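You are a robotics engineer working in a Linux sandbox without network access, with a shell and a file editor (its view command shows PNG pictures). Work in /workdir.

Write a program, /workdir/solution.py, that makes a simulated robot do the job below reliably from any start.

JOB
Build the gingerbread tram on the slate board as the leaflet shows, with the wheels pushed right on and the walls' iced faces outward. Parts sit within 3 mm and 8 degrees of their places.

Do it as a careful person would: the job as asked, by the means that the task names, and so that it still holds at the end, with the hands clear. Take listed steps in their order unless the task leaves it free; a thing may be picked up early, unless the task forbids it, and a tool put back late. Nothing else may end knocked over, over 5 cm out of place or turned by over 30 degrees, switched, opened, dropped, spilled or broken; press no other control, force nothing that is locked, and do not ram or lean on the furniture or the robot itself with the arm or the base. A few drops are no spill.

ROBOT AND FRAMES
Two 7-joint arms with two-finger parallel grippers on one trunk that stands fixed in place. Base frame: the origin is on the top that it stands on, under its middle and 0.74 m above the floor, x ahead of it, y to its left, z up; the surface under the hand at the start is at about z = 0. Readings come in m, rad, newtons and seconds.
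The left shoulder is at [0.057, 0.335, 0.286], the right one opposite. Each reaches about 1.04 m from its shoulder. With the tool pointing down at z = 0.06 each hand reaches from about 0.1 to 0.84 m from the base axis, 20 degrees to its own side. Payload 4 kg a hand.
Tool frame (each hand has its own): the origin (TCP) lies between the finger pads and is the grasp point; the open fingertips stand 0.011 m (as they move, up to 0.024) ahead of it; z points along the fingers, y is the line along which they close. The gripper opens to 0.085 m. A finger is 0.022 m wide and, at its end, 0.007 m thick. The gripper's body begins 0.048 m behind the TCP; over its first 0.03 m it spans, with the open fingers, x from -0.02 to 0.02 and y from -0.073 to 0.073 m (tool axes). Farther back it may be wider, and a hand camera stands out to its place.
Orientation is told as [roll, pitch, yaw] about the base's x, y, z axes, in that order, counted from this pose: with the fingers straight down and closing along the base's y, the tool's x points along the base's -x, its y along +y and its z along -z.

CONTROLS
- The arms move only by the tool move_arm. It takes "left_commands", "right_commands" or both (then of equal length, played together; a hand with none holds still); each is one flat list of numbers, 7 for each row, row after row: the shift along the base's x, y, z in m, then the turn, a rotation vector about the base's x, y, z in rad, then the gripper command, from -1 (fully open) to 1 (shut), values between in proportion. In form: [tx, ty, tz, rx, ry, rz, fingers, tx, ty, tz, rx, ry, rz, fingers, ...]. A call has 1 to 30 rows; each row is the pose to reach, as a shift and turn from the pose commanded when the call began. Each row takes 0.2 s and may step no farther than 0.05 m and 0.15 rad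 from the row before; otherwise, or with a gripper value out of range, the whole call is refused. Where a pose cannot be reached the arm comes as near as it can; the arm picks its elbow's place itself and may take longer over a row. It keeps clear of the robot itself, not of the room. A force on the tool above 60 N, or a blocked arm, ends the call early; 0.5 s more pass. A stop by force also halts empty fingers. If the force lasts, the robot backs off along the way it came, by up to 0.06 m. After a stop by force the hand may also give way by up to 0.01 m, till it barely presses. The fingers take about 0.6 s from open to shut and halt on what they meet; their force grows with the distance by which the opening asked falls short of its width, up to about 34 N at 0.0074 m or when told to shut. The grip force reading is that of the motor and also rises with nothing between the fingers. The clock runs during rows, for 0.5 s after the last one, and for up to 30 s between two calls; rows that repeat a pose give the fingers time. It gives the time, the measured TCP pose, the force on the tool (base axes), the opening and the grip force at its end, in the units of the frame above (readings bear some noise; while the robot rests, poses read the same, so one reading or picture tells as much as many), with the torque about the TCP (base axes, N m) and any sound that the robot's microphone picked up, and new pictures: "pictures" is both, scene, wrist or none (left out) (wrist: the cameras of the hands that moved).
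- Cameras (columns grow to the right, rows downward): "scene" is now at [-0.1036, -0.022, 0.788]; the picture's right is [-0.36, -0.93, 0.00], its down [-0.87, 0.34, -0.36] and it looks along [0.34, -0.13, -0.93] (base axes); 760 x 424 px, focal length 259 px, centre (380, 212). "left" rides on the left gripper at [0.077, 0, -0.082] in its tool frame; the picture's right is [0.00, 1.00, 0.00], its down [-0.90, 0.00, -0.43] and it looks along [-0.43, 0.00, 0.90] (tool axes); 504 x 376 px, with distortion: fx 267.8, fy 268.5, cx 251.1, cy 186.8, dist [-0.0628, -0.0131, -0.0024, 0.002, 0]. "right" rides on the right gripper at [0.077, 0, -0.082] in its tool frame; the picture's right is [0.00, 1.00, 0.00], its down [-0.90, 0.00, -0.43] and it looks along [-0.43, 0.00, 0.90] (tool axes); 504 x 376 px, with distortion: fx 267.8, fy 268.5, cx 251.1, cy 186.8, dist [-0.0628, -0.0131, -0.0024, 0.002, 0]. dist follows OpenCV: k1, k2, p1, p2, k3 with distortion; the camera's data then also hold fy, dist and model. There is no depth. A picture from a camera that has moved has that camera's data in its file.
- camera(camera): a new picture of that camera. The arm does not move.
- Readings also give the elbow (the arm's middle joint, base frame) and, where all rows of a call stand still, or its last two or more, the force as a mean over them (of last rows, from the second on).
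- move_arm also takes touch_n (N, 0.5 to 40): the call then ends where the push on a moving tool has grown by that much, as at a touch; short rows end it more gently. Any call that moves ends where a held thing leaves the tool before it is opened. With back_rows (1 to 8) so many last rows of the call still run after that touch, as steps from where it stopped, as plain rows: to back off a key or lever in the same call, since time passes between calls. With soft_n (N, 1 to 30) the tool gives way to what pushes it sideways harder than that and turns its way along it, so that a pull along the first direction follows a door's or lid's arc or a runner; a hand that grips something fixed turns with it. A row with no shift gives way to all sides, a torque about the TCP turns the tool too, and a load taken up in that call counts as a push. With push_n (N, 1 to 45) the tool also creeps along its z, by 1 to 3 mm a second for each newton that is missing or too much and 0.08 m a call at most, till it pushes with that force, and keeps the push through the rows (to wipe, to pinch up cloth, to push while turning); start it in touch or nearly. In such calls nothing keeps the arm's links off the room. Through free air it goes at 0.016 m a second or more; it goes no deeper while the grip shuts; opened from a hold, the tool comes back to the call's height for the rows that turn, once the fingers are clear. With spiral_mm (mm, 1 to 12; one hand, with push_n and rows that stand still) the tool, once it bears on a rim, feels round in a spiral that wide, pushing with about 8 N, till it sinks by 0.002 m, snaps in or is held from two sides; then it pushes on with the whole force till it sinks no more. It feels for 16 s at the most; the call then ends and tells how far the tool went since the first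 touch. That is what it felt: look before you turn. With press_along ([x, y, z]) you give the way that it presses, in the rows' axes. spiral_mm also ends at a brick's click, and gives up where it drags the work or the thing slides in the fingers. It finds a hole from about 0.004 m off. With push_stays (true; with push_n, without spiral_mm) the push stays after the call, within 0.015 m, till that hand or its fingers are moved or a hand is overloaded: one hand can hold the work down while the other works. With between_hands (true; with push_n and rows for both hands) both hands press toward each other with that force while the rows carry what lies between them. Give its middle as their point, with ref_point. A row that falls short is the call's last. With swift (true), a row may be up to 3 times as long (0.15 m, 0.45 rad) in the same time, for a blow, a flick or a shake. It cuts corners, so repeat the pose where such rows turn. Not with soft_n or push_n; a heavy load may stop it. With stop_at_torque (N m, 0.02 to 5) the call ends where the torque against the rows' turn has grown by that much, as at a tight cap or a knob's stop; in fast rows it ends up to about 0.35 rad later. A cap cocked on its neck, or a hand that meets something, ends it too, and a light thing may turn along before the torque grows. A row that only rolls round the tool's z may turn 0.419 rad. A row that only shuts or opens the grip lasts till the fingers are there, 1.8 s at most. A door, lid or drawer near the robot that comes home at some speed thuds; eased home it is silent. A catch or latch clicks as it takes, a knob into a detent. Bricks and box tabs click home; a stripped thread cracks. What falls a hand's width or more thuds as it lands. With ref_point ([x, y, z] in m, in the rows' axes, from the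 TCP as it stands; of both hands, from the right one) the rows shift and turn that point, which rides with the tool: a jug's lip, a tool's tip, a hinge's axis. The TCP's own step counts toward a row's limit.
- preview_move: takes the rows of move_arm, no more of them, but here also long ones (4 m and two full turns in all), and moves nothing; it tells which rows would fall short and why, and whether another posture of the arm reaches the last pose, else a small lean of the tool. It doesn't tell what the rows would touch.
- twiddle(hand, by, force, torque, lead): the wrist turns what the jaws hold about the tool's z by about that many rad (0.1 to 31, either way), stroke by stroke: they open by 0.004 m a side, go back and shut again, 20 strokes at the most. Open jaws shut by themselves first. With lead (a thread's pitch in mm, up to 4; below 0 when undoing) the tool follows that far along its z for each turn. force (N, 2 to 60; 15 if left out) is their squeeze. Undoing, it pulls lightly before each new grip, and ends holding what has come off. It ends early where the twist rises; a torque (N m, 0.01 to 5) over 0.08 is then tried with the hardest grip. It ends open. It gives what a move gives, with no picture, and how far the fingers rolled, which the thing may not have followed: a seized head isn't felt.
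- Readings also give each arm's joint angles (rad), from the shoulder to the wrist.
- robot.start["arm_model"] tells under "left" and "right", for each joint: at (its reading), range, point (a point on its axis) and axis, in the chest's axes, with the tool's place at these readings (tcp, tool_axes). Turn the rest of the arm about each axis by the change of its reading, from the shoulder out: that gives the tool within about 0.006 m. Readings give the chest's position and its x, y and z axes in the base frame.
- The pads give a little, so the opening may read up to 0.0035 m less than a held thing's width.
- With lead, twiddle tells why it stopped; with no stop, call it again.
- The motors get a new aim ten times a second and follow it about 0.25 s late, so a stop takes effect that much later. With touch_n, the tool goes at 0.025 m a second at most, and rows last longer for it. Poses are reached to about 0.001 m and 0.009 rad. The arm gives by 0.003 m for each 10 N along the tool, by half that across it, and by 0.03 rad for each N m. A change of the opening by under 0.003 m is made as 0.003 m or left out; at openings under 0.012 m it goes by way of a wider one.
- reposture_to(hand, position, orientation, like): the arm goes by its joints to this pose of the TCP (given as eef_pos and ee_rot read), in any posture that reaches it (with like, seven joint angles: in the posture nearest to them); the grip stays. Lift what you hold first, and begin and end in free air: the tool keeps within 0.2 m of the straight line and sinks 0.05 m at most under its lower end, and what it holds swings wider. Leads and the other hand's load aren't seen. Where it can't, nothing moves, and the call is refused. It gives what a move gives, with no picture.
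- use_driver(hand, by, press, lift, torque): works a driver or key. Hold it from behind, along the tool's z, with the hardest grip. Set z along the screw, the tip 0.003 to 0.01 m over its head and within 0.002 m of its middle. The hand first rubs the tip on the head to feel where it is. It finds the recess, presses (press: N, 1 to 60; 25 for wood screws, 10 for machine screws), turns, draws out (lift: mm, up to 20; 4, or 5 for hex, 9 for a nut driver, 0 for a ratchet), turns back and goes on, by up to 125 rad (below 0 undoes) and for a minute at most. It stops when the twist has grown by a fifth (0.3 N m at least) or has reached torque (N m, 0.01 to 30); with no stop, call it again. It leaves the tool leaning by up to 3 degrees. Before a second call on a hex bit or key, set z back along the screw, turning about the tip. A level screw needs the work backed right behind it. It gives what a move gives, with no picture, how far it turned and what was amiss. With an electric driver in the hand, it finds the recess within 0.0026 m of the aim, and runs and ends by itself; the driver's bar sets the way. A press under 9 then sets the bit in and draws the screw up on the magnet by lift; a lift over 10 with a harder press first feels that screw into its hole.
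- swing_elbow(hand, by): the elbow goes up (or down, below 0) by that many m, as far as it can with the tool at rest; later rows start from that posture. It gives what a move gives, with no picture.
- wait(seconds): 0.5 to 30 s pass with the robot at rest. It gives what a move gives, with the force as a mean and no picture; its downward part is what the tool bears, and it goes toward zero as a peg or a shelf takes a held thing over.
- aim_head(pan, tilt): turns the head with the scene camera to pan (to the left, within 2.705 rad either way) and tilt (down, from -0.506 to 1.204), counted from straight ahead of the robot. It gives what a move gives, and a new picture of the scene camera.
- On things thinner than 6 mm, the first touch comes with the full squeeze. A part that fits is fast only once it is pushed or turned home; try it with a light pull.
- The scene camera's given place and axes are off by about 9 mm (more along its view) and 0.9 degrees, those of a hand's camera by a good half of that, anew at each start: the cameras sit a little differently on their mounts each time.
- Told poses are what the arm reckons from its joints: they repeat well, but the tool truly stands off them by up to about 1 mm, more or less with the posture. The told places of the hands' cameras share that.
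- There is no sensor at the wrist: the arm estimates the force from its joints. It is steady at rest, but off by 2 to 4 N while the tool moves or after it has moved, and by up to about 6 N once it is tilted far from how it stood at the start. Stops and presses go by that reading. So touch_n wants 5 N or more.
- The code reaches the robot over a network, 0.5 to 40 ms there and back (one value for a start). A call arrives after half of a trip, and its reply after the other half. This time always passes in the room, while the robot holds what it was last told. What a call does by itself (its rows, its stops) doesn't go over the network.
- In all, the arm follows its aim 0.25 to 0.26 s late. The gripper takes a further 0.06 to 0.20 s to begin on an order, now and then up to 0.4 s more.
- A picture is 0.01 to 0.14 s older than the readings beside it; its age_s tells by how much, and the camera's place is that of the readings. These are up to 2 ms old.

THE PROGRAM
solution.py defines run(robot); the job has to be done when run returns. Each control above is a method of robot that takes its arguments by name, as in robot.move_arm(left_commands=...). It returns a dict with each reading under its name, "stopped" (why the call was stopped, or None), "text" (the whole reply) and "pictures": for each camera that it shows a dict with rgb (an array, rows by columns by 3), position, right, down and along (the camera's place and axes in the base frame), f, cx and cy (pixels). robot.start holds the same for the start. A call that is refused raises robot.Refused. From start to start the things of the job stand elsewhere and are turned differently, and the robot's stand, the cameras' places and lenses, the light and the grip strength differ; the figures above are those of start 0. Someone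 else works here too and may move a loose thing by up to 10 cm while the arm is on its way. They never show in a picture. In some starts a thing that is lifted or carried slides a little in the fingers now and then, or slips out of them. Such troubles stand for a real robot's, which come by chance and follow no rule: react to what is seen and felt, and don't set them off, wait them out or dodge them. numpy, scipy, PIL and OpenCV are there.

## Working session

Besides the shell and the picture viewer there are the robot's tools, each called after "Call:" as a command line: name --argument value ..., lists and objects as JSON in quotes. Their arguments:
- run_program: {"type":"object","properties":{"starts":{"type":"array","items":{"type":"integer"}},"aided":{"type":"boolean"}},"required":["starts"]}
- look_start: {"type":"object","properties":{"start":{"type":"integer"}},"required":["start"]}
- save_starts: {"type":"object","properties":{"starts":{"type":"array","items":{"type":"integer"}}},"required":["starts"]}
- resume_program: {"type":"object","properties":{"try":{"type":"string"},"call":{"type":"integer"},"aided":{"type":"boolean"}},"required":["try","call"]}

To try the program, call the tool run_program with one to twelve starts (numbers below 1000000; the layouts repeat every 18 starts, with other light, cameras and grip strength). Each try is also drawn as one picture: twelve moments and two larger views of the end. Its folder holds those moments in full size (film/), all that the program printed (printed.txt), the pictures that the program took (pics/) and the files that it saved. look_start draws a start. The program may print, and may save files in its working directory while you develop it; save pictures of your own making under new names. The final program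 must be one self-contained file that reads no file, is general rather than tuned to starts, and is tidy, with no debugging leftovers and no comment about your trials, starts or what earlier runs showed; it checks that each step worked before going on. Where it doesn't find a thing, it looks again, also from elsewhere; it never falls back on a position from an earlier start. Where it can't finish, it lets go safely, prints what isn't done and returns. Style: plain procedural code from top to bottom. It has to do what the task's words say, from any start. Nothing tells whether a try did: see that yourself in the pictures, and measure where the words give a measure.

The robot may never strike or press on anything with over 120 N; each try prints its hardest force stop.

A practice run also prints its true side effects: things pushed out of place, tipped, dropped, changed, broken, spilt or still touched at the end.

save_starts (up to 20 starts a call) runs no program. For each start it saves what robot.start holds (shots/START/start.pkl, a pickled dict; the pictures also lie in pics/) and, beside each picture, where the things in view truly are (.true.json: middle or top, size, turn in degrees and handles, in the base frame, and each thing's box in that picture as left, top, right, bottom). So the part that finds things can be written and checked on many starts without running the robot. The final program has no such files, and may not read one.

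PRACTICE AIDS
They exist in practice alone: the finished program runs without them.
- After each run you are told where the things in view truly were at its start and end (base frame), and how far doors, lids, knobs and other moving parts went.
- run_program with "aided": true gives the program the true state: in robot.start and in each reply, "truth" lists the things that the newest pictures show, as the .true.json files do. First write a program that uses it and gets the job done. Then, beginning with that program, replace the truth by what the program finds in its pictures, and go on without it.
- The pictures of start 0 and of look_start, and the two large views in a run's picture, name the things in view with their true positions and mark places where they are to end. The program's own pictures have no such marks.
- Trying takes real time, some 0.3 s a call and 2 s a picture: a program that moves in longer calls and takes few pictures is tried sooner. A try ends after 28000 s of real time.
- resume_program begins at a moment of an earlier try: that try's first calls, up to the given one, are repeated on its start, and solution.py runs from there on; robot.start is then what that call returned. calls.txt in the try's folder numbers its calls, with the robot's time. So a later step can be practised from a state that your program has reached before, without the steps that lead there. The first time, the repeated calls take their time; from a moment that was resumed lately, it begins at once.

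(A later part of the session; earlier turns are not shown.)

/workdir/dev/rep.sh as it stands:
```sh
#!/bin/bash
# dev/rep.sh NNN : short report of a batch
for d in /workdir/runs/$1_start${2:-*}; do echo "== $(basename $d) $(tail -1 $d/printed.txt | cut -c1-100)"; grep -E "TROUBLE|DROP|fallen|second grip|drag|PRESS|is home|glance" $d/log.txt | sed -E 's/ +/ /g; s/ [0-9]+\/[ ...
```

Call:
run_program --starts '[132,133,134,135,136,137,138,139,140,141,142,143]'

```text
start 132: the program ran to its end; ended at 2165 s after 946 calls; force stops 0; side effects: none; picture: runs/049_start132/film.png
truly, at the start (base frame, m): slate board middle [0.29, -0.032, 0.03], turned -92.0 degrees; chocolate wheel middle [0.145, 0.211, 0.02], turned -80.0 degrees; chocolate wheel middle [0.194, 0.219, 0.02], turned -80.0 degrees; chocolate wheel middle [0.157, 0.142, 0.02], turned -80.0 degrees; chocolate wheel middle [0.206, 0.15, 0.02], turned -80.0 degrees; gingerbread floor middle [0.107, -0.106, 0.012], turned 8.0 degrees; gingerbread end wall middle [0.291, 0.352, 0.053], turned -86.0 degrees; gingerbread end wall middle [0.3, 0.232, 0.053], turned -86.0 degrees; gingerbread side wall middle [0.391, -0.275, 0.036], turned -84.0 degrees; gingerbread side wall middle [0.443, -0.27, 0.036], turned -84.0 degrees; gingerbread roof middle [0.269, -0.285, 0.01], turned -97.0 degrees; marzipan sign middle [0.04, 0.142, 0.009], turned -149.0 degrees; marzipan sign middle [0.319, 0.142, 0.009], turned 72.0 degrees; chocolate pantograph middle [0.162, 0.317, 0.033], turned -66.0 degrees; leaflet middle [0.49, 0.087, 0.133], turned -94.0 degrees; biscuit holder middle [0.295, 0.292, 0.011], turned -86.0 degrees
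truly, at the end (base frame, m): slate board middle [0.29, -0.032, 0.03], turned -92.0 degrees; chocolate wheel middle [0.272, 0.001, 0.031], turned -92.0 degrees; chocolate wheel middle [0.27, -0.063, 0.03], turned -92.0 degrees; gingerbread floor middle [0.29, -0.032, 0.058], turned 88.0 degrees; gingerbread end wall middle [0.293, 0.038, 0.087], turned 178.0 degrees; gingerbread end wall middle [0.288, -0.102, 0.087], turned -2.0 degrees; gingerbread side wall middle [0.267, -0.032, 0.086], turned -92.0 degrees; gingerbread side wall middle [0.313, -0.033, 0.086], turned 88.0 degrees; gingerbread roof middle [0.291, -0.032, 0.126], turned -92.0 degrees; marzipan sign middle [0.293, 0.038, 0.131], turned -2.0 degrees; marzipan sign middle [0.289, -0.102, 0.131], turned 178.0 degrees; chocolate pantograph middle [0.29, -0.032, 0.149], turned 88.0 degrees
Trouble with the floor: the held thing left the tool (harness)
Trouble with the floor: the floor was hemmed in
Trouble with the floor: the floor was hemmed in
Trouble with the floor: the floor was hemmed in
Trouble with the floor: the floor was hemmed in
Trouble with the side wall 1: the held thing left the tool (harness)
Trouble with the sign 1: the held thing left the tool (harness)
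Trouble with the sign 1: the sign 1 and its place are not both to be seen
Trouble with the sign 1: the sign 1 and its place are not both to be seen
Trouble with the pantograph: the held thing left the tool (harness)
Trouble with the pantograph: a pose was not reached
The tram is built.

start 133: the program ran to its end; ended at 1230 s after 470 calls; force stops 0; side effects: none; picture: runs/049_start133/film.png
truly, at the start (base frame, m): slate board middle [0.283, 0.033, 0.03], turned 1.0 degrees; chocolate wheel middle [0.187, 0.314, 0.02], turned -70.0 degrees; chocolate wheel middle [0.234, 0.331, 0.02], turned -70.0 degrees; chocolate wheel middle [0.211, 0.248, 0.02], turned -70.0 degrees; chocolate wheel middle [0.258, 0.265, 0.02], turned -70.0 degrees; gingerbread floor middle [0.057, -0.154, 0.012], turned 84.0 degrees; gingerbread end wall middle [0.365, 0.354, 0.053], turned -102.0 degrees; gingerbread end wall middle [0.34, 0.236, 0.053], turned -102.0 degrees; gingerbread side wall middle [0.305, -0.157, 0.036], turned -92.0 degrees; gingerbread side wall middle [0.357, -0.159, 0.036], turned -92.0 degrees; gingerbread roof middle [0.254, -0.364, 0.01], turned -24.0 degrees; marzipan sign middle [0.202, 0.152, 0.009], turned -143.0 degrees; marzipan sign middle [0.056, 0.086, 0.009], turned 92.0 degrees; chocolate pantograph middle [0.315, 0.453, 0.033], turned -64.0 degrees; biscuit holder middle [0.331, -0.158, 0.01], turned -92.0 degrees; leaflet middle [0.652, 0.11, 0.133], turned -93.0 degrees
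truly, at the end (base frame, m): slate board middle [0.283, 0.033, 0.03], turned 1.0 degrees; chocolate wheel middle [0.051, 0.275, 0.014], turned 160.0 degrees; chocolate wheel middle [0.234, 0.331, 0.02], turned -70.0 degrees; chocolate wheel middle [0.211, 0.248, 0.02], turned -70.0 degrees; chocolate wheel middle [0.258, 0.265, 0.02], turned -70.0 degrees; gingerbread floor middle [0.057, -0.154, 0.012], turned 84.0 degrees; gingerbread end wall middle [0.365, 0.354, 0.053], turned -102.0 degrees; gingerbread end wall middle [0.34, 0.236, 0.053], turned -102.0 degrees; gingerbread side wall middle [0.305, -0.157, 0.036], turned -92.0 degrees; gingerbread side wall middle [0.357, -0.159, 0.036], turned -92.0 degrees; gingerbread roof middle [0.254, -0.364, 0.01], turned -24.0 degrees; marzipan sign middle [0.202, 0.152, 0.009], turned -143.0 degrees; marzipan sign middle [0.056, 0.086, 0.009], turned 92.0 degrees; chocolate pantograph middle [0.315, 0.453, 0.033], turned -64.0 degrees; biscuit holder middle [0.315, 0.453, 0.01], turned -64.0 degrees
Trouble with the wheel 1: the held thing left the tool (harness)
Trouble with the wheel 1: the wheel 1 is nowhere to be seen
Trouble with the wheel 1: the wheel 1 is nowhere to be seen
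Stopping: the wheel 1 could not be set in
Not done: wheel 1, wheel 2, wheel 3, wheel 4, floor, end wall 1, end wall 2, side wall 1, side wall 2, roof, sign 1, sign 2, pantograph

start 134: the program ran to its end; ended at 2294 s after 1042 calls; force stops 0; side effects: none; picture: runs/049_start134/film.png
truly, at the start (base frame, m): slate board middle [0.397, 0.04, 0.03], turned -113.0 degrees; chocolate wheel middle [0.144, 0.268, 0.02], turned -84.0 degrees; chocolate wheel middle [0.194, 0.273, 0.02], turned -84.0 degrees; chocolate wheel middle [0.152, 0.198, 0.02], turned -84.0 degrees; chocolate wheel middle [0.201, 0.204, 0.02], turned -84.0 degrees; gingerbread floor middle [0.356, -0.278, 0.012], turned 101.0 degrees; gingerbread end wall middle [0.422, 0.403, 0.053], turned -86.0 degrees; gingerbread end wall middle [0.431, 0.283, 0.053], turned -86.0 degrees; gingerbread side wall middle [0.467, -0.27, 0.036], turned -78.0 degrees; gingerbread side wall middle [0.518, -0.259, 0.036], turned -78.0 degrees; gingerbread roof middle [0.14, -0.112, 0.01], turned -70.0 degrees; marzipan sign middle [0.241, 0.093, 0.009], turned -123.0 degrees; marzipan sign middle [0.369, -0.144, 0.009], turned -28.0 degrees; biscuit holder middle [0.427, 0.343, 0.011], turned -86.0 degrees; leaflet middle [0.675, 0.152, 0.133], turned -89.0 degrees; biscuit holder middle [0.493, -0.264, 0.01], turned -78.0 degrees
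truly, at the end (base frame, m): slate board middle [0.397, 0.04, 0.03], turned -113.0 degrees; gingerbread floor middle [0.397, 0.04, 0.058], turned -113.0 degrees; gingerbread end wall middle [0.424, 0.105, 0.087], turned 157.0 degrees; gingerbread end wall middle [0.369, -0.024, 0.087], turned -23.0 degrees; gingerbread side wall middle [0.375, 0.049, 0.086], turned -113.0 degrees; gingerbread side wall middle [0.418, 0.032, 0.086], turned 67.0 degrees; gingerbread roof middle [0.397, 0.04, 0.126], turned 67.0 degrees; marzipan sign middle [0.424, 0.105, 0.131], turned -23.0 degrees; marzipan sign middle [0.37, -0.024, 0.131], turned -23.0 degrees; chocolate pantograph middle [0.31, 0.05, 0.026], turned 67.0 degrees; biscuit holder middle [0.179, 0.428, 0.01], turned -98.0 degrees
Trouble with the wheel 1: the held thing left the tool (harness)
Trouble with the end wall 2: the held thing left the tool (harness)
Trouble with the roof: the held thing left the tool (harness)
Trouble with the pantograph: the held thing left the tool (harness)
No picture from there: stopped in row 5 (right hand): the arm was blocked (hand on something outside); the commanded pose is now the measured one
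Trouble with the pantograph: the pantograph is nowhere to be seen
No picture from there: stopped in row 5 (right hand): the arm was blocked (hand on something outside); the commanded pose is now the measured one
Trouble with the pantograph: the pantograph is nowhere to be seen
Stopping: the pantograph could not be set in
Not done: pantograph

start 135: the program ran to its end; ended at 1388 s after 631 calls; force stops 0; side effects: none; picture: runs/049_start135/film.png
truly, at the start (base frame, m): slate board middle [0.332, -0.037, 0.03], turned -102.0 degrees; chocolate wheel middle [0.256, 0.208, 0.02], turned -90.0 degrees; chocolate wheel middle [0.306, 0.208, 0.02], turned -90.0 degrees; chocolate wheel middle [0.256, 0.138, 0.02], turned -90.0 degrees; chocolate wheel middle [0.306, 0.138, 0.02], turned -90.0 degrees; gingerbread floor middle [0.089, -0.163, 0.012], turned -10.0 degrees; gingerbread end wall middle [0.434, 0.273, 0.053], turned -67.0 degrees; gingerbread end wall middle [0.481, 0.163, 0.053], turned -67.0 degrees; gingerbread side wall middle [0.482, -0.283, 0.036], turned -106.0 degrees; gingerbread side wall middle [0.532, -0.298, 0.036], turned -106.0 degrees; gingerbread roof middle [0.264, -0.433, 0.01], turned 25.0 degrees; marzipan sign middle [0.454, 0.059, 0.009], turned -164.0 degrees; marzipan sign middle [0.347, -0.207, 0.009], turned -15.0 degrees; chocolate pantograph middle [0.345, 0.303, 0.033], turned -84.0 degrees; biscuit holder middle [0.507, -0.291, 0.01], turned -106.0 degrees; biscuit holder middle [0.458, 0.218, 0.011], turned -67.0 degrees
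truly, at the end (base frame, m): slate board middle [0.332, -0.037, 0.03], turned -102.0 degrees; chocolate wheel middle [0.32, -0.001, 0.03], turned -102.0 degrees; chocolate wheel middle [0.307, -0.064, 0.03], turned -102.0 degrees; gingerbread floor middle [0.332, -0.037, 0.058], turned 78.0 degrees; gingerbread end wall middle [0.347, 0.032, 0.087], turned 168.0 degrees; gingerbread end wall middle [0.318, -0.105, 0.087], turned -12.0 degrees; gingerbread side wall middle [0.31, -0.032, 0.086], turned -102.0 degrees; gingerbread side wall middle [0.355, -0.041, 0.086], turned 78.0 degrees; gingerbread roof middle [0.333, -0.038, 0.126], turned 78.0 degrees; marzipan sign middle [0.347, 0.031, 0.131], turned 168.0 degrees; marzipan sign middle [0.318, -0.106, 0.131], turned -12.0 degrees; chocolate pantograph middle [0.332, -0.037, 0.149], turned 78.0 degrees
Trouble with the wheel 3: the held thing left the tool (harness)
Trouble with the floor: the floor has been moved
Trouble with the floor: the floor has been moved
Trouble with the floor: the held thing left the tool (harness)
Trouble with the sign 2: the held thing left the tool (harness)
The tram is built.

start 136: the program ran to its end; ended at 1372 s after 613 calls; force stops 0; side effects: none; picture: runs/049_start136/film.png
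truly, at the start (base frame, m): slate board middle [0.39, -0.17, 0.03], turned -67.0 degrees; chocolate wheel middle [0.151, 0.072, 0.02], turned -89.0 degrees; chocolate wheel middle [0.201, 0.073, 0.02], turned -89.0 degrees; chocolate wheel middle [0.152, 0.002, 0.02], turned -89.0 degrees; chocolate wheel middle [0.202, 0.003, 0.02], turned -89.0 degrees; gingerbread floor middle [0.201, -0.522, 0.012], turned 142.0 degrees; gingerbread end wall middle [0.414, 0.201, 0.053], turned -82.0 degrees; gingerbread end wall middle [0.432, 0.082, 0.053], turned -82.0 degrees; gingerbread side wall middle [0.47, -0.414, 0.036], turned -93.0 degrees; gingerbread side wall middle [0.521, -0.417, 0.036], turned -93.0 degrees; gingerbread roof middle [0.321, -0.387, 0.01], turned 178.0 degrees; marzipan sign middle [0.113, -0.26, 0.009], turned -36.0 degrees; marzipan sign middle [0.094, -0.044, 0.009], turned -57.0 degrees; chocolate pantograph middle [0.305, 0.213, 0.033], turned -99.0 degrees; leaflet middle [0.659, -0.162, 0.133], turned -89.0 degrees; biscuit holder middle [0.496, -0.416, 0.01], turned -93.0 degrees
truly, at the end (base frame, m): slate board middle [0.39, -0.17, 0.03], turned -67.0 degrees; chocolate wheel middle [0.359, -0.148, 0.03], turned 113.0 degrees; chocolate wheel middle [0.384, -0.207, 0.03], turned 113.0 degrees; gingerbread floor middle [0.39, -0.17, 0.058], turned -67.0 degrees; gingerbread end wall middle [0.364, -0.105, 0.087], turned -158.0 degrees; gingerbread end wall middle [0.417, -0.235, 0.087], turned 22.0 degrees; gingerbread side wall middle [0.368, -0.179, 0.086], turned -67.0 degrees; gingerbread side wall middle [0.412, -0.161, 0.086], turned 112.0 degrees; gingerbread roof middle [0.391, -0.169, 0.126], turned 112.0 degrees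; marzipan sign middle [0.364, -0.106, 0.131], turned 22.0 degrees; marzipan sign middle [0.417, -0.235, 0.131], turned -158.0 degrees; chocolate pantograph middle [0.39, -0.169, 0.149], turned 113.0 degrees
No picture from there: no hand gets there
Trouble with the roof: the held thing left the tool (harness)
Trouble with the pantograph: the held thing left the tool (harness)
Trouble with the pantograph: stopped in row 3 (left hand): the held thing left the tool; the commanded pose is now the measured one
The tram is built.

start 137: the program ran to its end; ended at 1830 s after 808 calls; force stops 0; side effects: none; picture: runs/049_start137/film.png
truly, at the start (base frame, m): slate board middle [0.341, 0.058, 0.03], turned -164.0 degrees; chocolate wheel middle [0.162, 0.277, 0.02], turned -67.0 degrees; chocolate wheel middle [0.208, 0.296, 0.02], turned -67.0 degrees; chocolate wheel middle [0.189, 0.212, 0.02], turned -67.0 degrees; chocolate wheel middle [0.235, 0.231, 0.02], turned -67.0 degrees; gingerbread floor middle [0.089, -0.165, 0.012], turned 144.0 degrees; gingerbread end wall middle [0.359, 0.331, 0.053], turned -73.0 degrees; gingerbread end wall middle [0.393, 0.216, 0.053], turned -73.0 degrees; gingerbread side wall middle [0.385, -0.187, 0.036], turned -101.0 degrees; gingerbread side wall middle [0.436, -0.197, 0.036], turned -101.0 degrees; gingerbread roof middle [0.271, -0.208, 0.01], turned -80.0 degrees; marzipan sign middle [0.175, 0.105, 0.009], turned 21.0 degrees; marzipan sign middle [0.137, -0.05, 0.009], turned 171.0 degrees; chocolate pantograph middle [0.183, 0.386, 0.033], turned -119.0 degrees; leaflet middle [0.641, 0.161, 0.133], turned -92.0 degrees; biscuit holder middle [0.411, -0.192, 0.01], turned -101.0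 degrees
truly, at the end (base frame, m): slate board middle [0.341, 0.058, 0.03], turned -164.0 degrees; chocolate wheel middle [0.366, 0.085, 0.03], turned 16.0 degrees; chocolate wheel middle [0.305, 0.068, 0.03], turned -164.0 degrees; gingerbread floor middle [0.341, 0.058, 0.058], turned 16.0 degrees; gingerbread end wall middle [0.274, 0.038, 0.087], turned -74.0 degrees; gingerbread end wall middle [0.408, 0.077, 0.087], turned 106.0 degrees; gingerbread side wall middle [0.335, 0.08, 0.086], turned -164.0 degrees; gingerbread side wall middle [0.347, 0.036, 0.086], turned 16.0 degrees; gingerbread roof middle [0.342, 0.058, 0.126], turned 16.0 degrees; marzipan sign middle [0.409, 0.077, 0.131], turned -74.0 degrees; marzipan sign middle [0.274, 0.038, 0.131], turned 106.0 degrees; chocolate pantograph middle [0.342, 0.059, 0.149], turned 16.0 degrees; biscuit holder middle [0.184, 0.386, 0.01], turned -119.0 degrees
Trouble with the wheel 4: the held thing left the tool (harness)
Trouble with the floor: the held thing left the tool (harness)
Trouble with the end wall 1: the end wall 1 has its iced face the other way
Trouble with the end wall 2: the end wall 2 has its iced face the other way
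Trouble with the sign 1: the held thing left the tool (harness)
Trouble with the sign 2: the sign 2 has been moved
Trouble with the sign 2: the held thing left the tool (harness)
Trouble with the pantograph: the held thing left the tool (harness)
Trouble with the pantograph: the pantograph has slipped out of the fingers
The tram is built.

start 138: the program ran to its end; ended at 1946 s after 908 calls; force stops 0; side effects: none; picture: runs/049_start138/film.png
truly, at the start (base frame, m): slate board middle [0.346, -0.066, 0.03], turned -86.0 degrees; chocolate wheel middle [0.265, 0.214, 0.02], turned -103.0 degrees; chocolate wheel middle [0.313, 0.203, 0.02], turned -103.0 degrees; chocolate wheel middle [0.249, 0.146, 0.02], turned -103.0 degrees; chocolate wheel middle [0.298, 0.134, 0.02], turned -103.0 degrees; gingerbread floor middle [0.16, -0.04, 0.012], turned -76.0 degrees; gingerbread end wall middle [0.416, 0.289, 0.053], turned -54.0 degrees; gingerbread end wall middle [0.488, 0.192, 0.053], turned -54.0 degrees; gingerbread side wall middle [0.478, -0.286, 0.036], turned -76.0 degrees; gingerbread side wall middle [0.529, -0.273, 0.036], turned -76.0 degrees; gingerbread roof middle [0.348, -0.329, 0.01], turned -88.0 degrees; marzipan sign middle [0.175, 0.09, 0.009], turned 111.0 degrees; marzipan sign middle [0.479, -0.109, 0.009], turned 136.0 degrees; chocolate pantograph middle [0.313, 0.335, 0.033], turned -120.0 degrees; biscuit holder middle [0.503, -0.28, 0.01], turned -76.0 degrees; biscuit holder middle [0.452, 0.241, 0.011], turned -54.0 degrees
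truly, at the end (base frame, m): slate board middle [0.346, -0.066, 0.03], turned -86.0 degrees; chocolate wheel middle [0.324, -0.036, 0.03], turned 94.0 degrees; chocolate wheel middle [0.329, -0.1, 0.03], turned 94.0 degrees; gingerbread floor middle [0.346, -0.066, 0.058], turned 94.0 degrees; gingerbread end wall middle [0.341, 0.004, 0.087], turned -176.0 degrees; gingerbread end wall middle [0.352, -0.136, 0.087], turned 4.0 degrees; gingerbread side wall middle [0.323, -0.068, 0.086], turned -85.0 degrees; gingerbread side wall middle [0.37, -0.065, 0.086], turned 95.0 degrees; gingerbread roof middle [0.347, -0.066, 0.126], turned 95.0 degrees; marzipan sign middle [0.341, 0.003, 0.131], turned -176.0 degrees; marzipan sign middle [0.352, -0.136, 0.131], turned 4.0 degrees; chocolate pantograph middle [0.313, 0.335, 0.033], turned -120.0 degrees; toothpick cup middle [0.26, 0.845, 0.031], turned -90.0 degrees; biscuit holder middle [0.314, 0.335, 0.01], turned -120.0 degrees
Trouble with the side wall 1: the held thing left the tool (harness)
Trouble with the side wall 2: the held thing left the tool (harness)
Trouble with the sign 1: the held thing left the tool (harness)
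Trouble with the pantograph: the held thing left the tool (harness)
No picture from there: no hand gets there
Trouble with the pantograph: the pantograph is nowhere to be seen
No picture from there: no hand gets there
Trouble with the pantograph: the pantograph is nowhere to be seen
Stopping: the pantograph could not be set in
Not done: pantograph

start 139: the program ran to its end; ended at 1441 s after 677 calls; force stops 0; side effects: none; picture: runs/049_start139/film.png
truly, at the start (base frame, m): slate board middle [0.306, -0.071, 0.03], turned -82.0 degrees; chocolate wheel middle [0.253, 0.209, 0.02], turned -106.0 degrees; chocolate wheel middle [0.301, 0.195, 0.02], turned -106.0 degrees; chocolate wheel middle [0.234, 0.141, 0.02], turned -106.0 degrees; chocolate wheel middle [0.282, 0.128, 0.02], turned -106.0 degrees; gingerbread floor middle [0.306, -0.326, 0.012], turned 27.0 degrees; gingerbread end wall middle [0.476, 0.248, 0.053], turned -115.0 degrees; gingerbread end wall middle [0.426, 0.139, 0.053], turned -115.0 degrees; gingerbread side wall middle [0.478, -0.34, 0.036], turned -87.0 degrees; gingerbread side wall middle [0.53, -0.337, 0.036], turned -87.0 degrees; gingerbread roof middle [0.491, -0.126, 0.01], turned 90.0 degrees; marzipan sign middle [0.495, -0.002, 0.009], turned -174.0 degrees; chocolate pantograph middle [0.341, 0.296, 0.033], turned -62.0 degrees; biscuit holder middle [0.451, 0.193, 0.011], turned -115.0 degrees; biscuit holder middle [0.341, 0.296, 0.01], turned -62.0 degrees; biscuit holder middle [0.504, -0.338, 0.01], turned -87.0 degrees
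truly, at the end (base frame, m): slate board middle [0.306, -0.071, 0.03], turned -82.0 degrees; gingerbread floor middle [0.306, -0.071, 0.058], turned -82.0 degrees; gingerbread end wall middle [0.296, -0.001, 0.087], turned -173.0 degrees; gingerbread end wall middle [0.316, -0.14, 0.087], turned 7.0 degrees; gingerbread side wall middle [0.284, -0.074, 0.086], turned -82.0 degrees; gingerbread side wall middle [0.329, -0.068, 0.086], turned 98.0 degrees; gingerbread roof middle [0.307, -0.071, 0.126], turned -82.0 degrees; marzipan sign middle [0.317, -0.14, 0.131], turned 8.0 degrees; marzipan sign middle [0.297, -0.002, 0.131], turned 8.0 degrees; chocolate pantograph middle [0.307, -0.071, 0.149], turned 98.0 degrees
Trouble with the wheel 2: the held thing left the tool (harness)
Trouble with the roof: stopped in row 5 (left hand): the held thing left the tool; the commanded pose is now the measured one
Trouble with the roof: the held thing left the tool (harness)
Trouble with the pantograph: the held thing left the tool (harness)
The tram is built.

start 140: the program ran to its end; ended at 2058 s after 955 calls; force stops 0; side effects: none; picture: runs/049_start140/film.png
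truly, at the start (base frame, m): slate board middle [0.301, 0.105, 0.03], turned -89.0 degrees; chocolate wheel middle [0.276, 0.364, 0.02], turned -99.0 degrees; chocolate wheel middle [0.326, 0.356, 0.02], turned -99.0 degrees; chocolate wheel middle [0.266, 0.294, 0.02], turned -99.0 degrees; chocolate wheel middle [0.315, 0.287, 0.02], turned -99.0 degrees; gingerbread floor middle [0.09, -0.174, 0.012], turned 164.0 degrees; gingerbread end wall middle [0.451, 0.306, 0.053], turned -100.0 degrees; gingerbread end wall middle [0.431, 0.187, 0.053], turned -100.0 degrees; gingerbread side wall middle [0.405, -0.206, 0.036], turned -106.0 degrees; gingerbread side wall middle [0.455, -0.22, 0.036], turned -106.0 degrees; gingerbread roof middle [0.282, -0.127, 0.01], turned -100.0 degrees; marzipan sign middle [0.169, 0.095, 0.009], turned 117.0 degrees; marzipan sign middle [0.402, -0.018, 0.009], turned 54.0 degrees; chocolate pantograph middle [0.255, 0.485, 0.033], turned -101.0 degrees; biscuit holder middle [0.441, 0.246, 0.011], turned -100.0 degrees; biscuit holder middle [0.43, -0.213, 0.01], turned -106.0 degrees
truly, at the end (base frame, m): slate board middle [0.296, 0.105, 0.03], turned -88.0 degrees; chocolate wheel middle [0.275, 0.137, 0.03], turned 92.0 degrees; chocolate wheel middle [0.277, 0.073, 0.03], turned 92.0 degrees; gingerbread floor middle [0.296, 0.105, 0.058], turned 92.0 degrees; gingerbread end wall middle [0.294, 0.176, 0.087], turned -178.0 degrees; gingerbread end wall middle [0.299, 0.036, 0.087], turned 2.0 degrees; gingerbread side wall middle [0.274, 0.105, 0.086], turned -88.0 degrees; gingerbread roof middle [0.297, 0.106, 0.126], turned -88.0 degrees; marzipan sign middle [0.294, 0.176, 0.131], turned -178.0 degrees;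 marzipan sign middle [0.299, 0.036, 0.131], turned 2.0 degrees; chocolate pantograph middle [0.297, 0.106, 0.149], turned -88.0 degrees; biscuit holder middle [0.255, 0.485, 0.01], turned -101.0 degrees
Trouble with the wheel 1: the held thing left the tool (harness)
Trouble with the wheel 2: stopped in row 6 (right hand): the held thing left the tool; the commanded pose is now the measured one
Trouble with the wheel 2: stopped (right hand): the held thing left the tool; the commanded pose is now the measured one
Trouble with the floor: the held thing left the tool (harness)
Trouble with the end wall 2: the held thing left the tool (harness)
Trouble with the side wall 1: the held thing left the tool (harness)
Trouble with the side wall 1: the side wall 1 was hemmed in
Trouble with the side wall 2: the held thing left the tool (harness)
Trouble with the sign 1: the sign 1 has been moved
Trouble with the sign 1: the sign 1 has been moved
Trouble with the sign 1: the sign 1 has been moved
Trouble with the pantograph: the held thing left the tool (harness)
The tram is built.

start 141: the program ran to its end; ended at 1447 s after 673 calls; force stops 0; side effects: tram roof was dropped, not set down; tram side was dropped, not set down; tram floor was dropped, not set down; picture: runs/049_start141/film.png
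truly, at the start (base frame, m): slate board middle [0.362, -0.038, 0.03], turned -85.0 degrees; chocolate wheel middle [0.25, 0.225, 0.02], turned -120.0 degrees; chocolate wheel middle [0.293, 0.2, 0.02], turned -120.0 degrees; chocolate wheel middle [0.215, 0.164, 0.02], turned -120.0 degrees; chocolate wheel middle [0.259, 0.14, 0.02], turned -120.0 degrees; gingerbread floor middle [0.184, -0.136, 0.012], turned -112.0 degrees; gingerbread end wall middle [0.401, 0.283, 0.053], turned -64.0 degrees; gingerbread end wall middle [0.455, 0.176, 0.053], turned -64.0 degrees; gingerbread side wall middle [0.444, -0.32, 0.036], turned -105.0 degrees; gingerbread side wall middle [0.495, -0.333, 0.036], turned -105.0 degrees; gingerbread roof middle [0.325, -0.331, 0.01], turned -100.0 degrees; marzipan sign middle [0.174, 0.004, 0.009], turned 34.0 degrees; marzipan sign middle [0.471, -0.089, 0.009], turned 51.0 degrees; chocolate pantograph middle [0.307, 0.343, 0.033], turned -58.0 degrees; biscuit holder middle [0.428, 0.229, 0.011], turned -64.0 degrees; leaflet middle [0.681, 0.042, 0.133], turned -85.0 degrees
truly, at the end (base frame, m): slate board middle [0.363, -0.038, 0.03], turned -85.0 degrees; chocolate wheel middle [0.34, -0.008, 0.03], turned -85.0 degrees; chocolate wheel middle [0.38, -0.005, 0.03], turned -85.0 degrees; chocolate wheel middle [0.346, -0.072, 0.03], turned -85.0 degrees; chocolate wheel middle [0.385, -0.068, 0.03], turned -85.0 degrees; gingerbread floor middle [0.363, -0.038, 0.058], turned 95.0 degrees; gingerbread end wall middle [0.357, 0.031, 0.087], turned -175.0 degrees; gingerbread end wall middle [0.369, -0.108, 0.087], turned 5.0 degrees; gingerbread side wall middle [0.34, -0.041, 0.086], turned -85.0 degrees; gingerbread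 side wall middle [0.386, -0.036, 0.086], turned 95.0 degrees; gingerbread roof middle [0.363, -0.038, 0.126], turned 95.0 degrees; marzipan sign middle [0.357, 0.032, 0.131], turned -175.0 degrees; marzipan sign middle [0.369, -0.108, 0.131], turned 5.0 degrees; chocolate pantograph middle [0.363, -0.038, 0.149], turned 95.0 degrees; biscuit holder middle [0.307, 0.343, 0.01], turned -58.0 degrees
Trouble with the floor: the held thing left the tool (harness)
Trouble with the side wall 2: the held thing left the tool (harness)
Trouble with the roof: stopped (right hand): the held thing left the tool; the commanded pose is now the measured one
Trouble with the pantograph: the held thing left the tool (harness)
The tram is built.

start 142: the program ran to its end; ended at 2502 s after 1099 calls; force stops 0; side effects: tram floor was dropped, not set down; tram roof was dropped, not set down; tram side was dropped, not set down; picture: runs/049_start142/film.png
truly, at the start (base frame, m): slate board middle [0.433, 0.042, 0.03], turned -1.0 degrees; chocolate wheel middle [0.26, 0.31, 0.02], turned -90.0 degrees; chocolate wheel middle [0.31, 0.31, 0.02], turned -90.0 degrees; chocolate wheel middle [0.26, 0.24, 0.02], turned -90.0 degrees; chocolate wheel middle [0.31, 0.24, 0.02], turned -90.0 degrees; gingerbread floor middle [0.224, -0.104, 0.012], turned -95.0 degrees; gingerbread end wall middle [0.449, 0.279, 0.053], turned -121.0 degrees; gingerbread end wall middle [0.388, 0.176, 0.053], turned -121.0 degrees; gingerbread side wall middle [0.475, -0.158, 0.036], turned -79.0 degrees; gingerbread side wall middle [0.526, -0.149, 0.036], turned -79.0 degrees; gingerbread roof middle [0.364, -0.342, 0.01], turned 88.0 degrees; marzipan sign middle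 [0.245, 0.121, 0.009], turned -19.0 degrees; chocolate pantograph middle [0.208, 0.419, 0.033], turned -114.0 degrees; biscuit holder middle [0.418, 0.228, 0.011], turned -121.0 degrees; biscuit holder middle [0.285, 0.275, 0.006], turned -90.0 degrees; biscuit holder middle [0.5, -0.154, 0.01], turned -79.0 degrees
truly, at the end (base frame, m): slate board middle [0.433, 0.04, 0.03], turned -1.0 degrees; chocolate wheel middle [0.465, 0.059, 0.03], turned 179.0 degrees; gingerbread floor middle [0.433, 0.04, 0.058], turned 179.0 degrees; gingerbread end wall middle [0.502, 0.039, 0.087], turned 89.0 degrees; gingerbread end wall middle [0.363, 0.042, 0.087], turned -91.0 degrees; gingerbread side wall middle [0.433, 0.063, 0.086], turned 179.0 degrees; gingerbread side wall middle [0.432, 0.017, 0.086], turned -1.0 degrees; gingerbread roof middle [0.432, 0.041, 0.126], turned -1.0 degrees; marzipan sign middle [0.503, 0.039, 0.131], turned -91.0 degrees; marzipan sign middle [0.363, 0.042, 0.131], turned -91.0 degrees; chocolate pantograph middle [0.433, 0.041, 0.149], turned 179.0 degrees; biscuit holder middle [0.208, 0.419, 0.01], turned -114.0 degrees
Trouble with the wheel 2: the held thing left the tool (harness)
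Trouble with the wheel 3: stopped (right hand): the held thing left the tool; the commanded pose is now the measured one
No picture from there: no hand gets there
No picture from there: no hand gets there
No picture from there: no hand gets there
Trouble with the wheel 3: the wheel 3 is nowhere to be seen
Trouble with the floor: the held thing left the tool (harness)
Trouble with the side wall 2: the held thing left the tool (harness)
Trouble with the roof: the held thing left the tool (harness)
Trouble with the sign 1: the held thing left the tool (harness)
Trouble with the sign 1: the sign 1 and its place are not both to be seen
The tram is built.

start 143: the program ran to its end; ended at 1075 s after 501 calls; force stops 0; side effects: none; picture: runs/049_start143/film.png
truly, at the start (base frame, m): slate board middle [0.387, 0.065, 0.03], turned -24.0 degrees; chocolate wheel middle [0.184, 0.305, 0.02], turned -99.0 degrees; chocolate wheel middle [0.234, 0.297, 0.02], turned -99.0 degrees; chocolate wheel middle [0.173, 0.236, 0.02], turned -99.0 degrees; chocolate wheel middle [0.222, 0.228, 0.02], turned -99.0 degrees; gingerbread floor middle [0.1, -0.133, 0.012], turned -147.0 degrees; gingerbread end wall middle [0.399, 0.368, 0.053], turned -71.0 degrees; gingerbread end wall middle [0.438, 0.254, 0.053], turned -71.0 degrees; gingerbread side wall middle [0.461, -0.251, 0.036], turned -105.0 degrees; gingerbread side wall middle [0.511, -0.265, 0.036], turned -105.0 degrees; gingerbread roof middle [0.367, -0.218, 0.01], turned -95.0 degrees; marzipan sign middle [0.177, 0.02, 0.009], turned 114.0 degrees; marzipan sign middle [0.543, -0.117, 0.009], turned -99.0 degrees; chocolate pantograph middle [0.411, 0.46, 0.033], turned -95.0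 degrees; biscuit holder middle [0.418, 0.311, 0.011], turned -71.0 degrees; biscuit holder middle [0.486, -0.258, 0.01], turned -105.0 degrees
truly, at the end (base frame, m): slate board middle [0.387, 0.065, 0.03], turned -24.0 degrees; chocolate wheel middle [0.35, 0.06, 0.03], turned 156.0 degrees; chocolate wheel middle [0.366, 0.095, 0.03], turned -24.0 degrees; chocolate wheel middle [0.409, 0.034, 0.03], turned 156.0 degrees; gingerbread floor middle [0.387, 0.065, 0.058], turned 157.0 degrees; gingerbread end wall middle [0.322, 0.093, 0.087], turned -113.0 degrees; gingerbread end wall middle [0.616, 0.674, 0.003], turned 13.0 degrees; gingerbread side wall middle [0.461, -0.251, 0.036], turned -105.0 degrees; gingerbread side wall middle [0.511, -0.265, 0.036], turned -105.0 degrees; gingerbread roof middle [0.367, -0.218, 0.01], turned -95.0 degrees; marzipan sign middle [0.177, 0.02, 0.009], turned 114.0 degrees; marzipan sign middle [0.543, -0.117, 0.009], turned -99.0 degrees; chocolate pantograph middle [0.411, 0.46, 0.033], turned -95.0 degrees; biscuit holder middle [0.411, 0.46, 0.01], turned -95.0 degrees
Trouble with the end wall 2: the held thing left the tool (harness)
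Trouble with the end wall 2: the end wall 2 is nowhere to be seen
Trouble with the end wall 2: the end wall 2 is nowhere to be seen
Stopping: the end wall 2 could not be set in
Not done: end wall 2, side wall 1, side wall 2, roof, sign 1, sign 2, pantograph
```

```bash
cd /workdir
for s in 141 142; do dev/rep.sh 049 $s 40; done; grep -hE "FORCE" runs/049_*/log.txt | cut -c1-330; grep -E "DROP" runs/049_start1{32,33,34,35,36,37,38,39,40,43}/log.txt | sed -E 's/ +/ /g; s/runs.049_start//; s/.log.txt//; s/ [0-9]+\/[0-9]+\]/]/; s/board.*//' | cut -c1-100
```

```text
== 049_start141 The tram is built.
[196] DROP floor move_arm [ 183.7 -136.5 269.8] board [-82.72 186.69 269.22]
[196] TROUBLE floor the held thing left the tool (harness)
[219] fallen floor (0.96, 1580) [ 179.2 -136.05 12.68] up [-0. -0. 1.]
[219] is home floor -45.883 207.683
[226] glance floor [ 0.54 1.94 -0.27 2.79 -3.84 -6.37] 0.959 519
[245] DROP short floor
[371] DROP side wall 2 reposture_to [ 388.2 -174.2 270.3] board [-135.11 -13.36 270.59]
[371] TROUBLE side wall 2 the held thing left the tool (harness)
[399] fallen side wall 2 (0.96, 1026) [ 399.19 -183.4 70.05] up [-0.53 0.03 0.85]
[399] is home side wall 2 -11.026 129.869
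[405] glance side wall 2 [-0.74 0.78 -0.45 11.99 -7.01 3.05] 0.733 211
[448] TROUBLE roof stopped (right hand): the held thing left the tool; the commanded pose is now the measured one
[475] fallen roof (0.99, 2367) [523.25 -28.91 10.25] up [-0. 0. 1.]
[475] is home roof -115.670 160.170
[481] glance roof [ 0.11 -0.5 0.25 1.18 -2.7 -0.37] 0.992 825
[504] DROP short roof
[597] DROP pantograph reposture_to [298.5 226.6 269.4] board [272.01 43.3 267.53]
[597] TROUBLE pantograph the held thing left the tool (harness)
[623] fallen pantograph (0.98, 576) [408.93 136.04 2.97] up [-0.03 -1. -0.03]
[623] is home pantograph -133.842 187.602
[629] glance pantograph [ 0.6 1.44 -0.96 32.74 4.92 -29.98] 0.874 215
[635] second grip ('right', 0, 0, 0, 0, 0) 0.019 1.035
== 049_start142 The tram is built.
[168] DROP wheel 2 move_arm [401.2 86.5 81.7] board [-33.18 45.93 81.55]
[168] TROUBLE wheel 2 the held thing left the tool (harness)
[198] fallen wheel 2 (0.77, 102) [393.14 79.97 26.81] up [-0.69 -0.03 0.72]
[198] is home wheel 2 19.595 10.310
[204] glance wheel 2 [ 0.57 -0.21 -0.06 30.41 1.84 -9.74] 0.867 85
[245] TROUBLE wheel 3 stopped (right hand): the held thing left the tool; the commanded pose is now the measured one
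[272] fallen wheel 3 (0.0, 0) [455.28 37.89 17.16] up [ 0.55 0.36 -0.76]
[286] fallen wheel 3 (0.53, 8) [441.9 35.33 23.62] up [-0.1 -0.86 0.49]
[313] fallen wheel 3 (0.33, 2) [442.66 43.08 19.37] up [0.48 0.71 0.51]
[328] fallen wheel 3 (0.25, 1) [430.97 41.64 18.59] up [0.76 0.01 0.65]
[356] fallen wheel 3 (0.38, 5) [434.55 43.66 23.51] up [-0.83 -0.34 0.45]
[394] fallen wheel 3 (1.0, 1) [333.7 247.23 185.56] up [-0.2 0.9 -0.38]
[418] fallen wheel 3 (0.35, 19) [ 257.51 -607.53 15.4 ] up [0.68 0.71 0.19]
[430] fallen wheel 3 (0.24, 15) [ 438.6 -587.78 12.07] up [0.13 0.35 0.93]
[430] TROUBLE wheel 3 the wheel 3 is nowhere to be seen
[454] fallen wheel 3 (1.0, 2) [392.45 43.74 14.28] up [-0.22 -0.97 -0.07]
[468] fallen wheel 3 (0.6, 3) [435.61 42.06 16.16] up [0.09 0.99 0.12]
[494] fallen wheel 3 (1.0, 2) [431.73 41.61 11.44] up [-0.29 -0.96 -0.03]
[509] fallen wheel 3 (0.99, 247) [135.5 264.75 5.62] up [0.02 1. 0.02]
[509] is home wheel 3 -239.452 270.731
[515] glance wheel 3 [-0.09 0.33 -0.61 17.41 -2.41 4.14] 0.935 144
[521] second grip ('left', 0, 2, 0, 8.3, 180) 0.946 1.044
[602] DROP floor move_arm [434.4 124.7 202. ] board [ 0.06 85.44 201.95]
[602] TROUBLE floor the held thing left the tool (harness)
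[631] fallen floor (0.9, 1557) [420.59 129.25 28.92] up [-0.17 0.09 0.98]
[631] is home floor -28.902 90.726
[637] glance floor [-0.14 -0.01 0.24 -0.6 -3.69 -3.14] 0.873 476
[776] DROP side wall 2 move_arm [ 527. -148.9 269.9] board [ 96.88 -185.65 270.74]
[776] TROUBLE side wall 2 the held thing left the tool (harness)
[804] fallen side wall 2 (0.94, 899) [ 525.69 -147.57 35.84] up [ 0. -0. 1.]
[804] is home side wall 2 -49.324 188.986
[810] glance side wall 2 [ 0.16 -0.3 -0.04 -1.91 -7.96 -1.72] 0.874 256
[854] DROP roof reposture_to [ 382.3 -226.7 270.6] board [ -45.84 -267.35 271.85]
[854] TROUBLE roof the held thing left the tool (harness)
[882] fallen roof (0.97, 2141) [ 386.52 -218.02 20.88] up [-0.1 -0.05 0.99]
[882] is home roof -103.825 262.258
[888] glance roof [ 0.09 0.07 0.37 2.48 1.62 -0.27] 0.995 644
[930] DROP sign 1 move_arm [246.1 121.5 49.5] board [-188.72 77.98 50.41]
[930] TROUBLE sign 1 the held thing left the tool (harness)
[954] fallen sign 1 (0.88, 263) [252.33 136.95 8.03] up [-0. 1. -0.02]
[841 1856/2529] FORCE move_arm stopped in row 5 (right hand): the arm was blocked (hand on something outside);  [(array([250.3, 599.9, 360.1]), [-0.9, 2.6, 0.1]), (array([ 386.5, -624.4,  171.6]), [0.3, 3.0, 1.2])]
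[1040 2291/2927] FORCE move_arm stopped in row 5 (right hand): the arm was blocked (hand on something outside);  [(array([250.3, 599.8, 360.2]), [-1.2, 1.4, -1.0]), (array([ 407.7, -624.2,  171.3]), [-0.8, 3.2, 0.7])]
132:[204] DROP floor move_arm [376.4 -34.6 135.9] 
132:[487] DROP side wall 1 move_arm [ 393.4 -276.7 90.9] 
132:[639] DROP sign 1 move_arm [ 42.8 137.1 125.9] 
132:[870] DROP pantograph move_arm [166.1 311.2 66.5] 
132:[936] DROP short pantograph
133:[68] DROP wheel 1 move_arm [197. 315.8 200.2] 
134:[98] DROP wheel 1 move_arm [343. 79.8 97.7] 
134:[214] DROP short wheel 3
134:[257] DROP short wheel 4
134:[359] DROP end wall 2 move_arm [430.9 284. 91.5] 
134:[469] DROP roof move_arm [320.2 72.9 243.5] 
134:[629] DROP pantograph move_arm [307.5 43.7 233.9] 
135:[145] DROP wheel 3 move_arm [367.3 -95.2 98.4] 
135:[276] DROP floor move_arm [331.4 -36.1 88.3] 
135:[408] DROP short side wall 1
135:[536] DROP sign 2 reposture_to [ 251. -105.5 270.1] 
136:[388] DROP roof move_arm [ 339. -191.3 211.4] 
136:[500] DROP short sign 1
136:[559] DROP pantograph move_arm [ 391.1 -168.9 195.3] 
137:[166] DROP wheel 4 move_arm [214.9 300. 50.4] 
137:[236] DROP floor reposture_to [148.5 -85.8 269.9] 
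137:[520] DROP sign 1 reposture_to [347.4 30.7 270.3] 
137:[612] DROP sign 2 move_arm [242. 119.3 211.8] 
137:[690] DROP pantograph reposture_to [277.3 215.8 269.8] 
138:[209] DROP short floor
138:[303] DROP side wall 1 move_arm [323.6 -68.9 186.7] 
138:[352] DROP side wall 2 move_arm [368.4 -66.5 187.1] 
138:[412] DROP short roof
138:[434] DROP sign 1 move_arm [175. 89.3 35.7] 
138:[507] DROP pantograph move_arm [313.8 333.3 269.9] 
139:[127] DROP wheel 2 move_arm [241.4 138.5 165.8] 
139:[472] DROP roof move_arm [ 489.7 -125.5 55.5] 
139:[616] DROP pantograph move_arm [341.3 294.3 157.4] 
140:[90] DROP wheel 1 move_arm [287.2 361.2 132.3] 
140:[383] DROP floor reposture_to [135.4 -70.2 270.2] 
140:[494] DROP end wall 2 move_arm [313.5 35.2 177.4] 
140:[568] DROP side wall 1 move_arm [188.2 102.1 233. ] 
140:[692] DROP side wall 2 move_arm [ 455.8 -219.8 128.9] 
140:[929] DROP pantograph move_arm [296.8 105.5 225.3] 
143:[106] DROP short wheel 2
143:[248] DROP short end wall 1
143:[270] DROP end wall 2 reposture_to [427.3 116.9 270.2] 
```

```bash
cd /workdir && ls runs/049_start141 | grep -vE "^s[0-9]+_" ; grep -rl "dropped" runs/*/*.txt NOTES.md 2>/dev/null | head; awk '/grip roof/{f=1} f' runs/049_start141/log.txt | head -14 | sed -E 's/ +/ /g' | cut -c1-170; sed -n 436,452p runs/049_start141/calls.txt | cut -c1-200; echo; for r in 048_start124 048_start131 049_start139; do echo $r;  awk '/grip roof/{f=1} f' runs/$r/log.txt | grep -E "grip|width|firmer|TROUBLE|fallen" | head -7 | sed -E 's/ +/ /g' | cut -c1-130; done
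```

```text
calls.txt
film
film.png
log.txt
pics
printed.txt
solution.py
NOTES.md
[433 954/1376] grip roof ('right', 0, 1, 0, 0, 180) 0.472 True [ 0. 0. 29.82]
[438 967/1381] spot roof [ 0.84 -2.88 1.44 1.44 -0.34 6.48] 0.992 717
[440 969/1384] part roof [ 0. 0.01 -0.01 0.8 0.2 0.06] 0.995 1554 z 0.684
[443 973/1386] width 29.600 4.500 [-1.9, 1.3, 0.8]
[445 975/1387] firmer 29.600 10.200
[448 987/1397] TROUBLE roof stopped (right hand): the held thing left the tool; the commanded pose is now the measured one
[461 1002/1449] stray [519.05 36.52 3. ] 0.210
[461 1002/1449] stray [ 544.05 -147.85 3. ] 0.054
[475 1032/1514] stray [519.05 41.02 3. ] 0.242
[475 1032/1554] fallen roof (0.99, 2367) [523.25 -28.91 10.25] up [-0. 0. 1.] [(0.99, 6541), (0.37, -557), (0.99, 6538), (0.36, -1902), (0.33, 636), (0.34, -251), (0.29, 
[475 1032/1556] is home roof -115.670 160.170
[475 1032/1566] grip roof ('left', 0, 0, 0, 0, 180) 0.211 True [ 0. 0. 29.82]
[481 1064/1576] glance roof [ 0.11 -0.5 0.25 1.18 -2.7 -0.37] 0.992 825
[484 1068/1578] width 29.600 7.400 [0.2, -0.5, 1.9]
436 965.3 s preview_move
437 967.1 s move_arm
438 967.1 s camera
439 968.8 s move_arm
440 968.9 s camera
441 970.3 s move_arm
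442 971.9 s move_arm
443 973.0 s move_arm
444 973.9 s move_arm
445 975.1 s move_arm
446 977.2 s move_arm
447 979.4 s move_arm
448 987.4 s reposture_to
449 987.5 s camera
450 989.0 s move_arm
451 990.5 s move_arm
452 993.6 s reposture_to

048_start124
[424 910/1172] grip roof ('right', 0, 1, 0, 0, 180) 0.115 True [ 0. 0. 29.82]
[434 934/1184] width 29.600 6.800 [0.3, -0.2, -1.7]
[435 935/1185] TROUBLE roof stopped in row 6 (right hand): the held thing left the tool; the commanded pose is now the measured on
[464 986/1318] fallen roof (0.89, 2390) [ 364.36 -342.06 10.82] up [ 0. -0. 1.] [(0.88, 6608), (0.89, 6719), (0.31, 2019), (0.28, 
[464 986/1322] grip roof ('right', 0, 0, 0, 0, 0) 0.165 True [ 0. 0. 29.82]
[473 1024/1335] width 29.600 11.100 [0.0, 1.7, 0.5]
[499 1075/1416] grip sign 1 ('left', 0, 1, 0, 0, 180) 0.422 True [ 0. 0. 26.92]
048_start131
[394 847/1113] grip roof ('right', 0, 0, 0, 0, 0) 0.590 True [ 0. 0. 29.82]
[404 865/1123] width 29.600 5.100 [0.0, -0.2, 1.8]
[406 867/1124] firmer 29.600 7.900
[409 875/1132] TROUBLE roof stopped (right hand): the held thing left the tool; the commanded pose is now the measured one
[437 922/1242] fallen roof (0.9, 2496) [ 360.22 -358.11 10.1 ] up [0. 0. 1.] [(0.9, 6796), (0.7, 3961), (0.19, -1788), (0.16, 392)
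[437 922/1261] grip roof ('right', 0, 1, 0, 0, 180) 0.476 True [ 0. 0. 29.82]
[446 952/1272] width 29.600 3.000 [1.0, -0.9, 2.3]
049_start139
[414 919/1285] grip roof ('left', 0, 1, 0, 0, 180) 0.310 True [ 0. 0. 29.82]
[425 943/1300] width 29.600 5.300 [0.7, 1.1, 2.0]
[427 945/1301] firmer 29.600 7.200
[429 949/1304] TROUBLE roof stopped in row 5 (left hand): the held thing left the tool; the commanded pose is now the measured one
[459 999/1453] fallen roof (0.98, 2376) [ 490.94 -124.4 10.53] up [ 0. -0. 1.] [(0.98, 7580), (0.98, 7591), (0.36, 1457), (0.28, 6
[459 999/1469] grip roof ('left', 0, 0, 0, 0, 0) 0.250 True [ 0. 0. 29.82]
[469 1038/1481] width 29.600 6.600 [0.6, 1.1, 1.1]
```

```bash
cd /workdir && for s in 134 137 140 143; do dev/rep.sh 049 $s 60 | grep -E "==|DROP [^s]|DROP si|fallen|stopped" | grep -E "==|floor|roof|wall|stopped" | sed -E 's/board.*//' | cut -c1-120; done; echo; grep -E "left the tool;|slipped out" runs/*/printed.txt | sed -E 's/runs\///; s/.printed.txt:Trouble with the / /; s/: the held.*//; s/ hand\)//' | awk '{printf "%s; ", $0} END{print ""}' | fold -w 220
```

```text
== 049_start134 Not done: pantograph
[359] DROP end wall 2 move_arm [430.9 284. 91.5] 
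[469] DROP roof move_arm [320.2 72.9 243.5] 
[498] fallen roof (0.38, 694) [298.54 80.48 22.55] up [-0.01 0.48 0.88]
[513] fallen roof (0.97, 1464) [301.51 79.17 10.13] up [-0. -0. 1.]
== 049_start137 The tram is built.
[236] DROP floor reposture_to [148.5 -85.8 269.9] 
[258] fallen floor (0.89, 893) [128.02 -39.71 12.55] up [ 0.01 -0.14 -0.99]
== 049_start140 The tram is built.
[180] TROUBLE wheel 2 stopped in row 6 (right hand): the held thing left the tool; the commanded pose is now the measure
[234] TROUBLE wheel 2 stopped (right hand): the held thing left the tool; the commanded pose is now the measured one
[383] DROP floor reposture_to [135.4 -70.2 270.2] 
[404] fallen floor (0.97, 1055) [138.02 -71.3 11.93] up [-0. 0.01 1. ]
[494] DROP end wall 2 move_arm [313.5 35.2 177.4] 
[522] fallen end wall 2 (0.91, 323) [313.9 35.86 100.73] up [-0.01 -0. 1. ]
[568] DROP side wall 1 move_arm [188.2 102.1 233. ] 
[589] fallen side wall 1 (0.87, 1266) [211.02 97.27 10.58] up [0.01 0.95 0.31]
[617] fallen side wall 1 (0.97, 1693) [202.24 22.65 2.35] up [ 0. 1. -0.01]
[692] DROP side wall 2 move_arm [ 455.8 -219.8 128.9] 
[721] fallen side wall 2 (0.9, 717) [ 456.58 -220.44 35.77] up [0. 0. 1.]
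== 049_start143 Not done: end wall 2, side wall 1, side wall 2, roof, sign 1, sign 2, pantograph
[270] DROP end wall 2 reposture_to [427.3 116.9 270.2] 
[373] fallen end wall 2 (0.29, 207) [ 81.51 -616.24 7. ] up [ 0.31 -0.95 -0. ]
[385] fallen end wall 2 (0.32, 26) [ 38.36 -588.05 57.55] up [-0.54 -0.22 -0.81]
[487] fallen end wall 2 (0.28, 213) [ 87.17 -616.43 6.95] up [ 0.3 -0.95 0.01]
[499] fallen end wall 2 (0.23, 21) [ 40.42 -608.17 45.57] up [-0.1 -0.67 -0.74]

024_start3/printed.txt:Trying again: stopped in row 4 (right; 030_start14/printed.txt:Trying the sign 2 again: stopped in row 4 (right; 030_start14/printed.txt:Trying the pantograph again: the pantograph has slipped out 
of the fingers; 030_start9/printed.txt:Trying the pantograph again: stopped in row 4 (left; 035_start13/printed.txt:Trying the side wall 1 again: stopped in row 8 (right; 035_start13/printed.txt:Trying the pantograph aga
in: the pantograph has slipped out of the fingers; 036_start1/printed.txt:Trying the wheel 3 again: the wheel 3 has slipped out of the fingers; 036_start1/printed.txt:Trying the side wall 1 again: the side wall 1 has sli
pped out of the fingers; 036_start13/printed.txt:Trying the roof again: stopped (right; 039_start13/printed.txt:Trying the pantograph again: the pantograph has slipped out of the fingers; 039_start13/printed.txt:Trying t
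he pantograph again: the pantograph has slipped out of the fingers; 039_start3/printed.txt:Trying the sign 2 again: stopped (left; 041_start15/printed.txt:Trying the side wall 1 again: stopped in row 4 (left; 041_start15
/printed.txt:Trying the side wall 1 again: stopped in row 4 (left; 041_start7/printed.txt:Trying the side wall 1 again: stopped in row 3 (left; 045_start105 floor: stopped in row 6 (left; 045_start108 side wall 1: stoppe
d in row 4 (right; 046_start112 side wall 2: stopped (right; 046_start113 end wall 1: stopped (left; 048_start114 floor: stopped (left; 048_start122 wheel 1: stopped in row 6 (right; 048_start124 side wall 2: stopped in 
row 8 (right; 048_start124 roof: stopped in row 6 (right; 048_start130 side wall 2: stopped in row 8 (right; 048_start130 side wall 2: the side wall 2 has slipped out of the fingers; 048_start131 side wall 2: stopped (ri
ght; 048_start131 roof: stopped (right; 049_start136 pantograph: stopped in row 3 (left; 049_start137 pantograph: the pantograph has slipped out of the fingers; 049_start139 roof: stopped in row 5 (left; 049_start140 whe
el 2: stopped in row 6 (right; 049_start140 wheel 2: stopped (right; 049_start141 roof: stopped (right; 049_start142 wheel 3: stopped (right; 
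```

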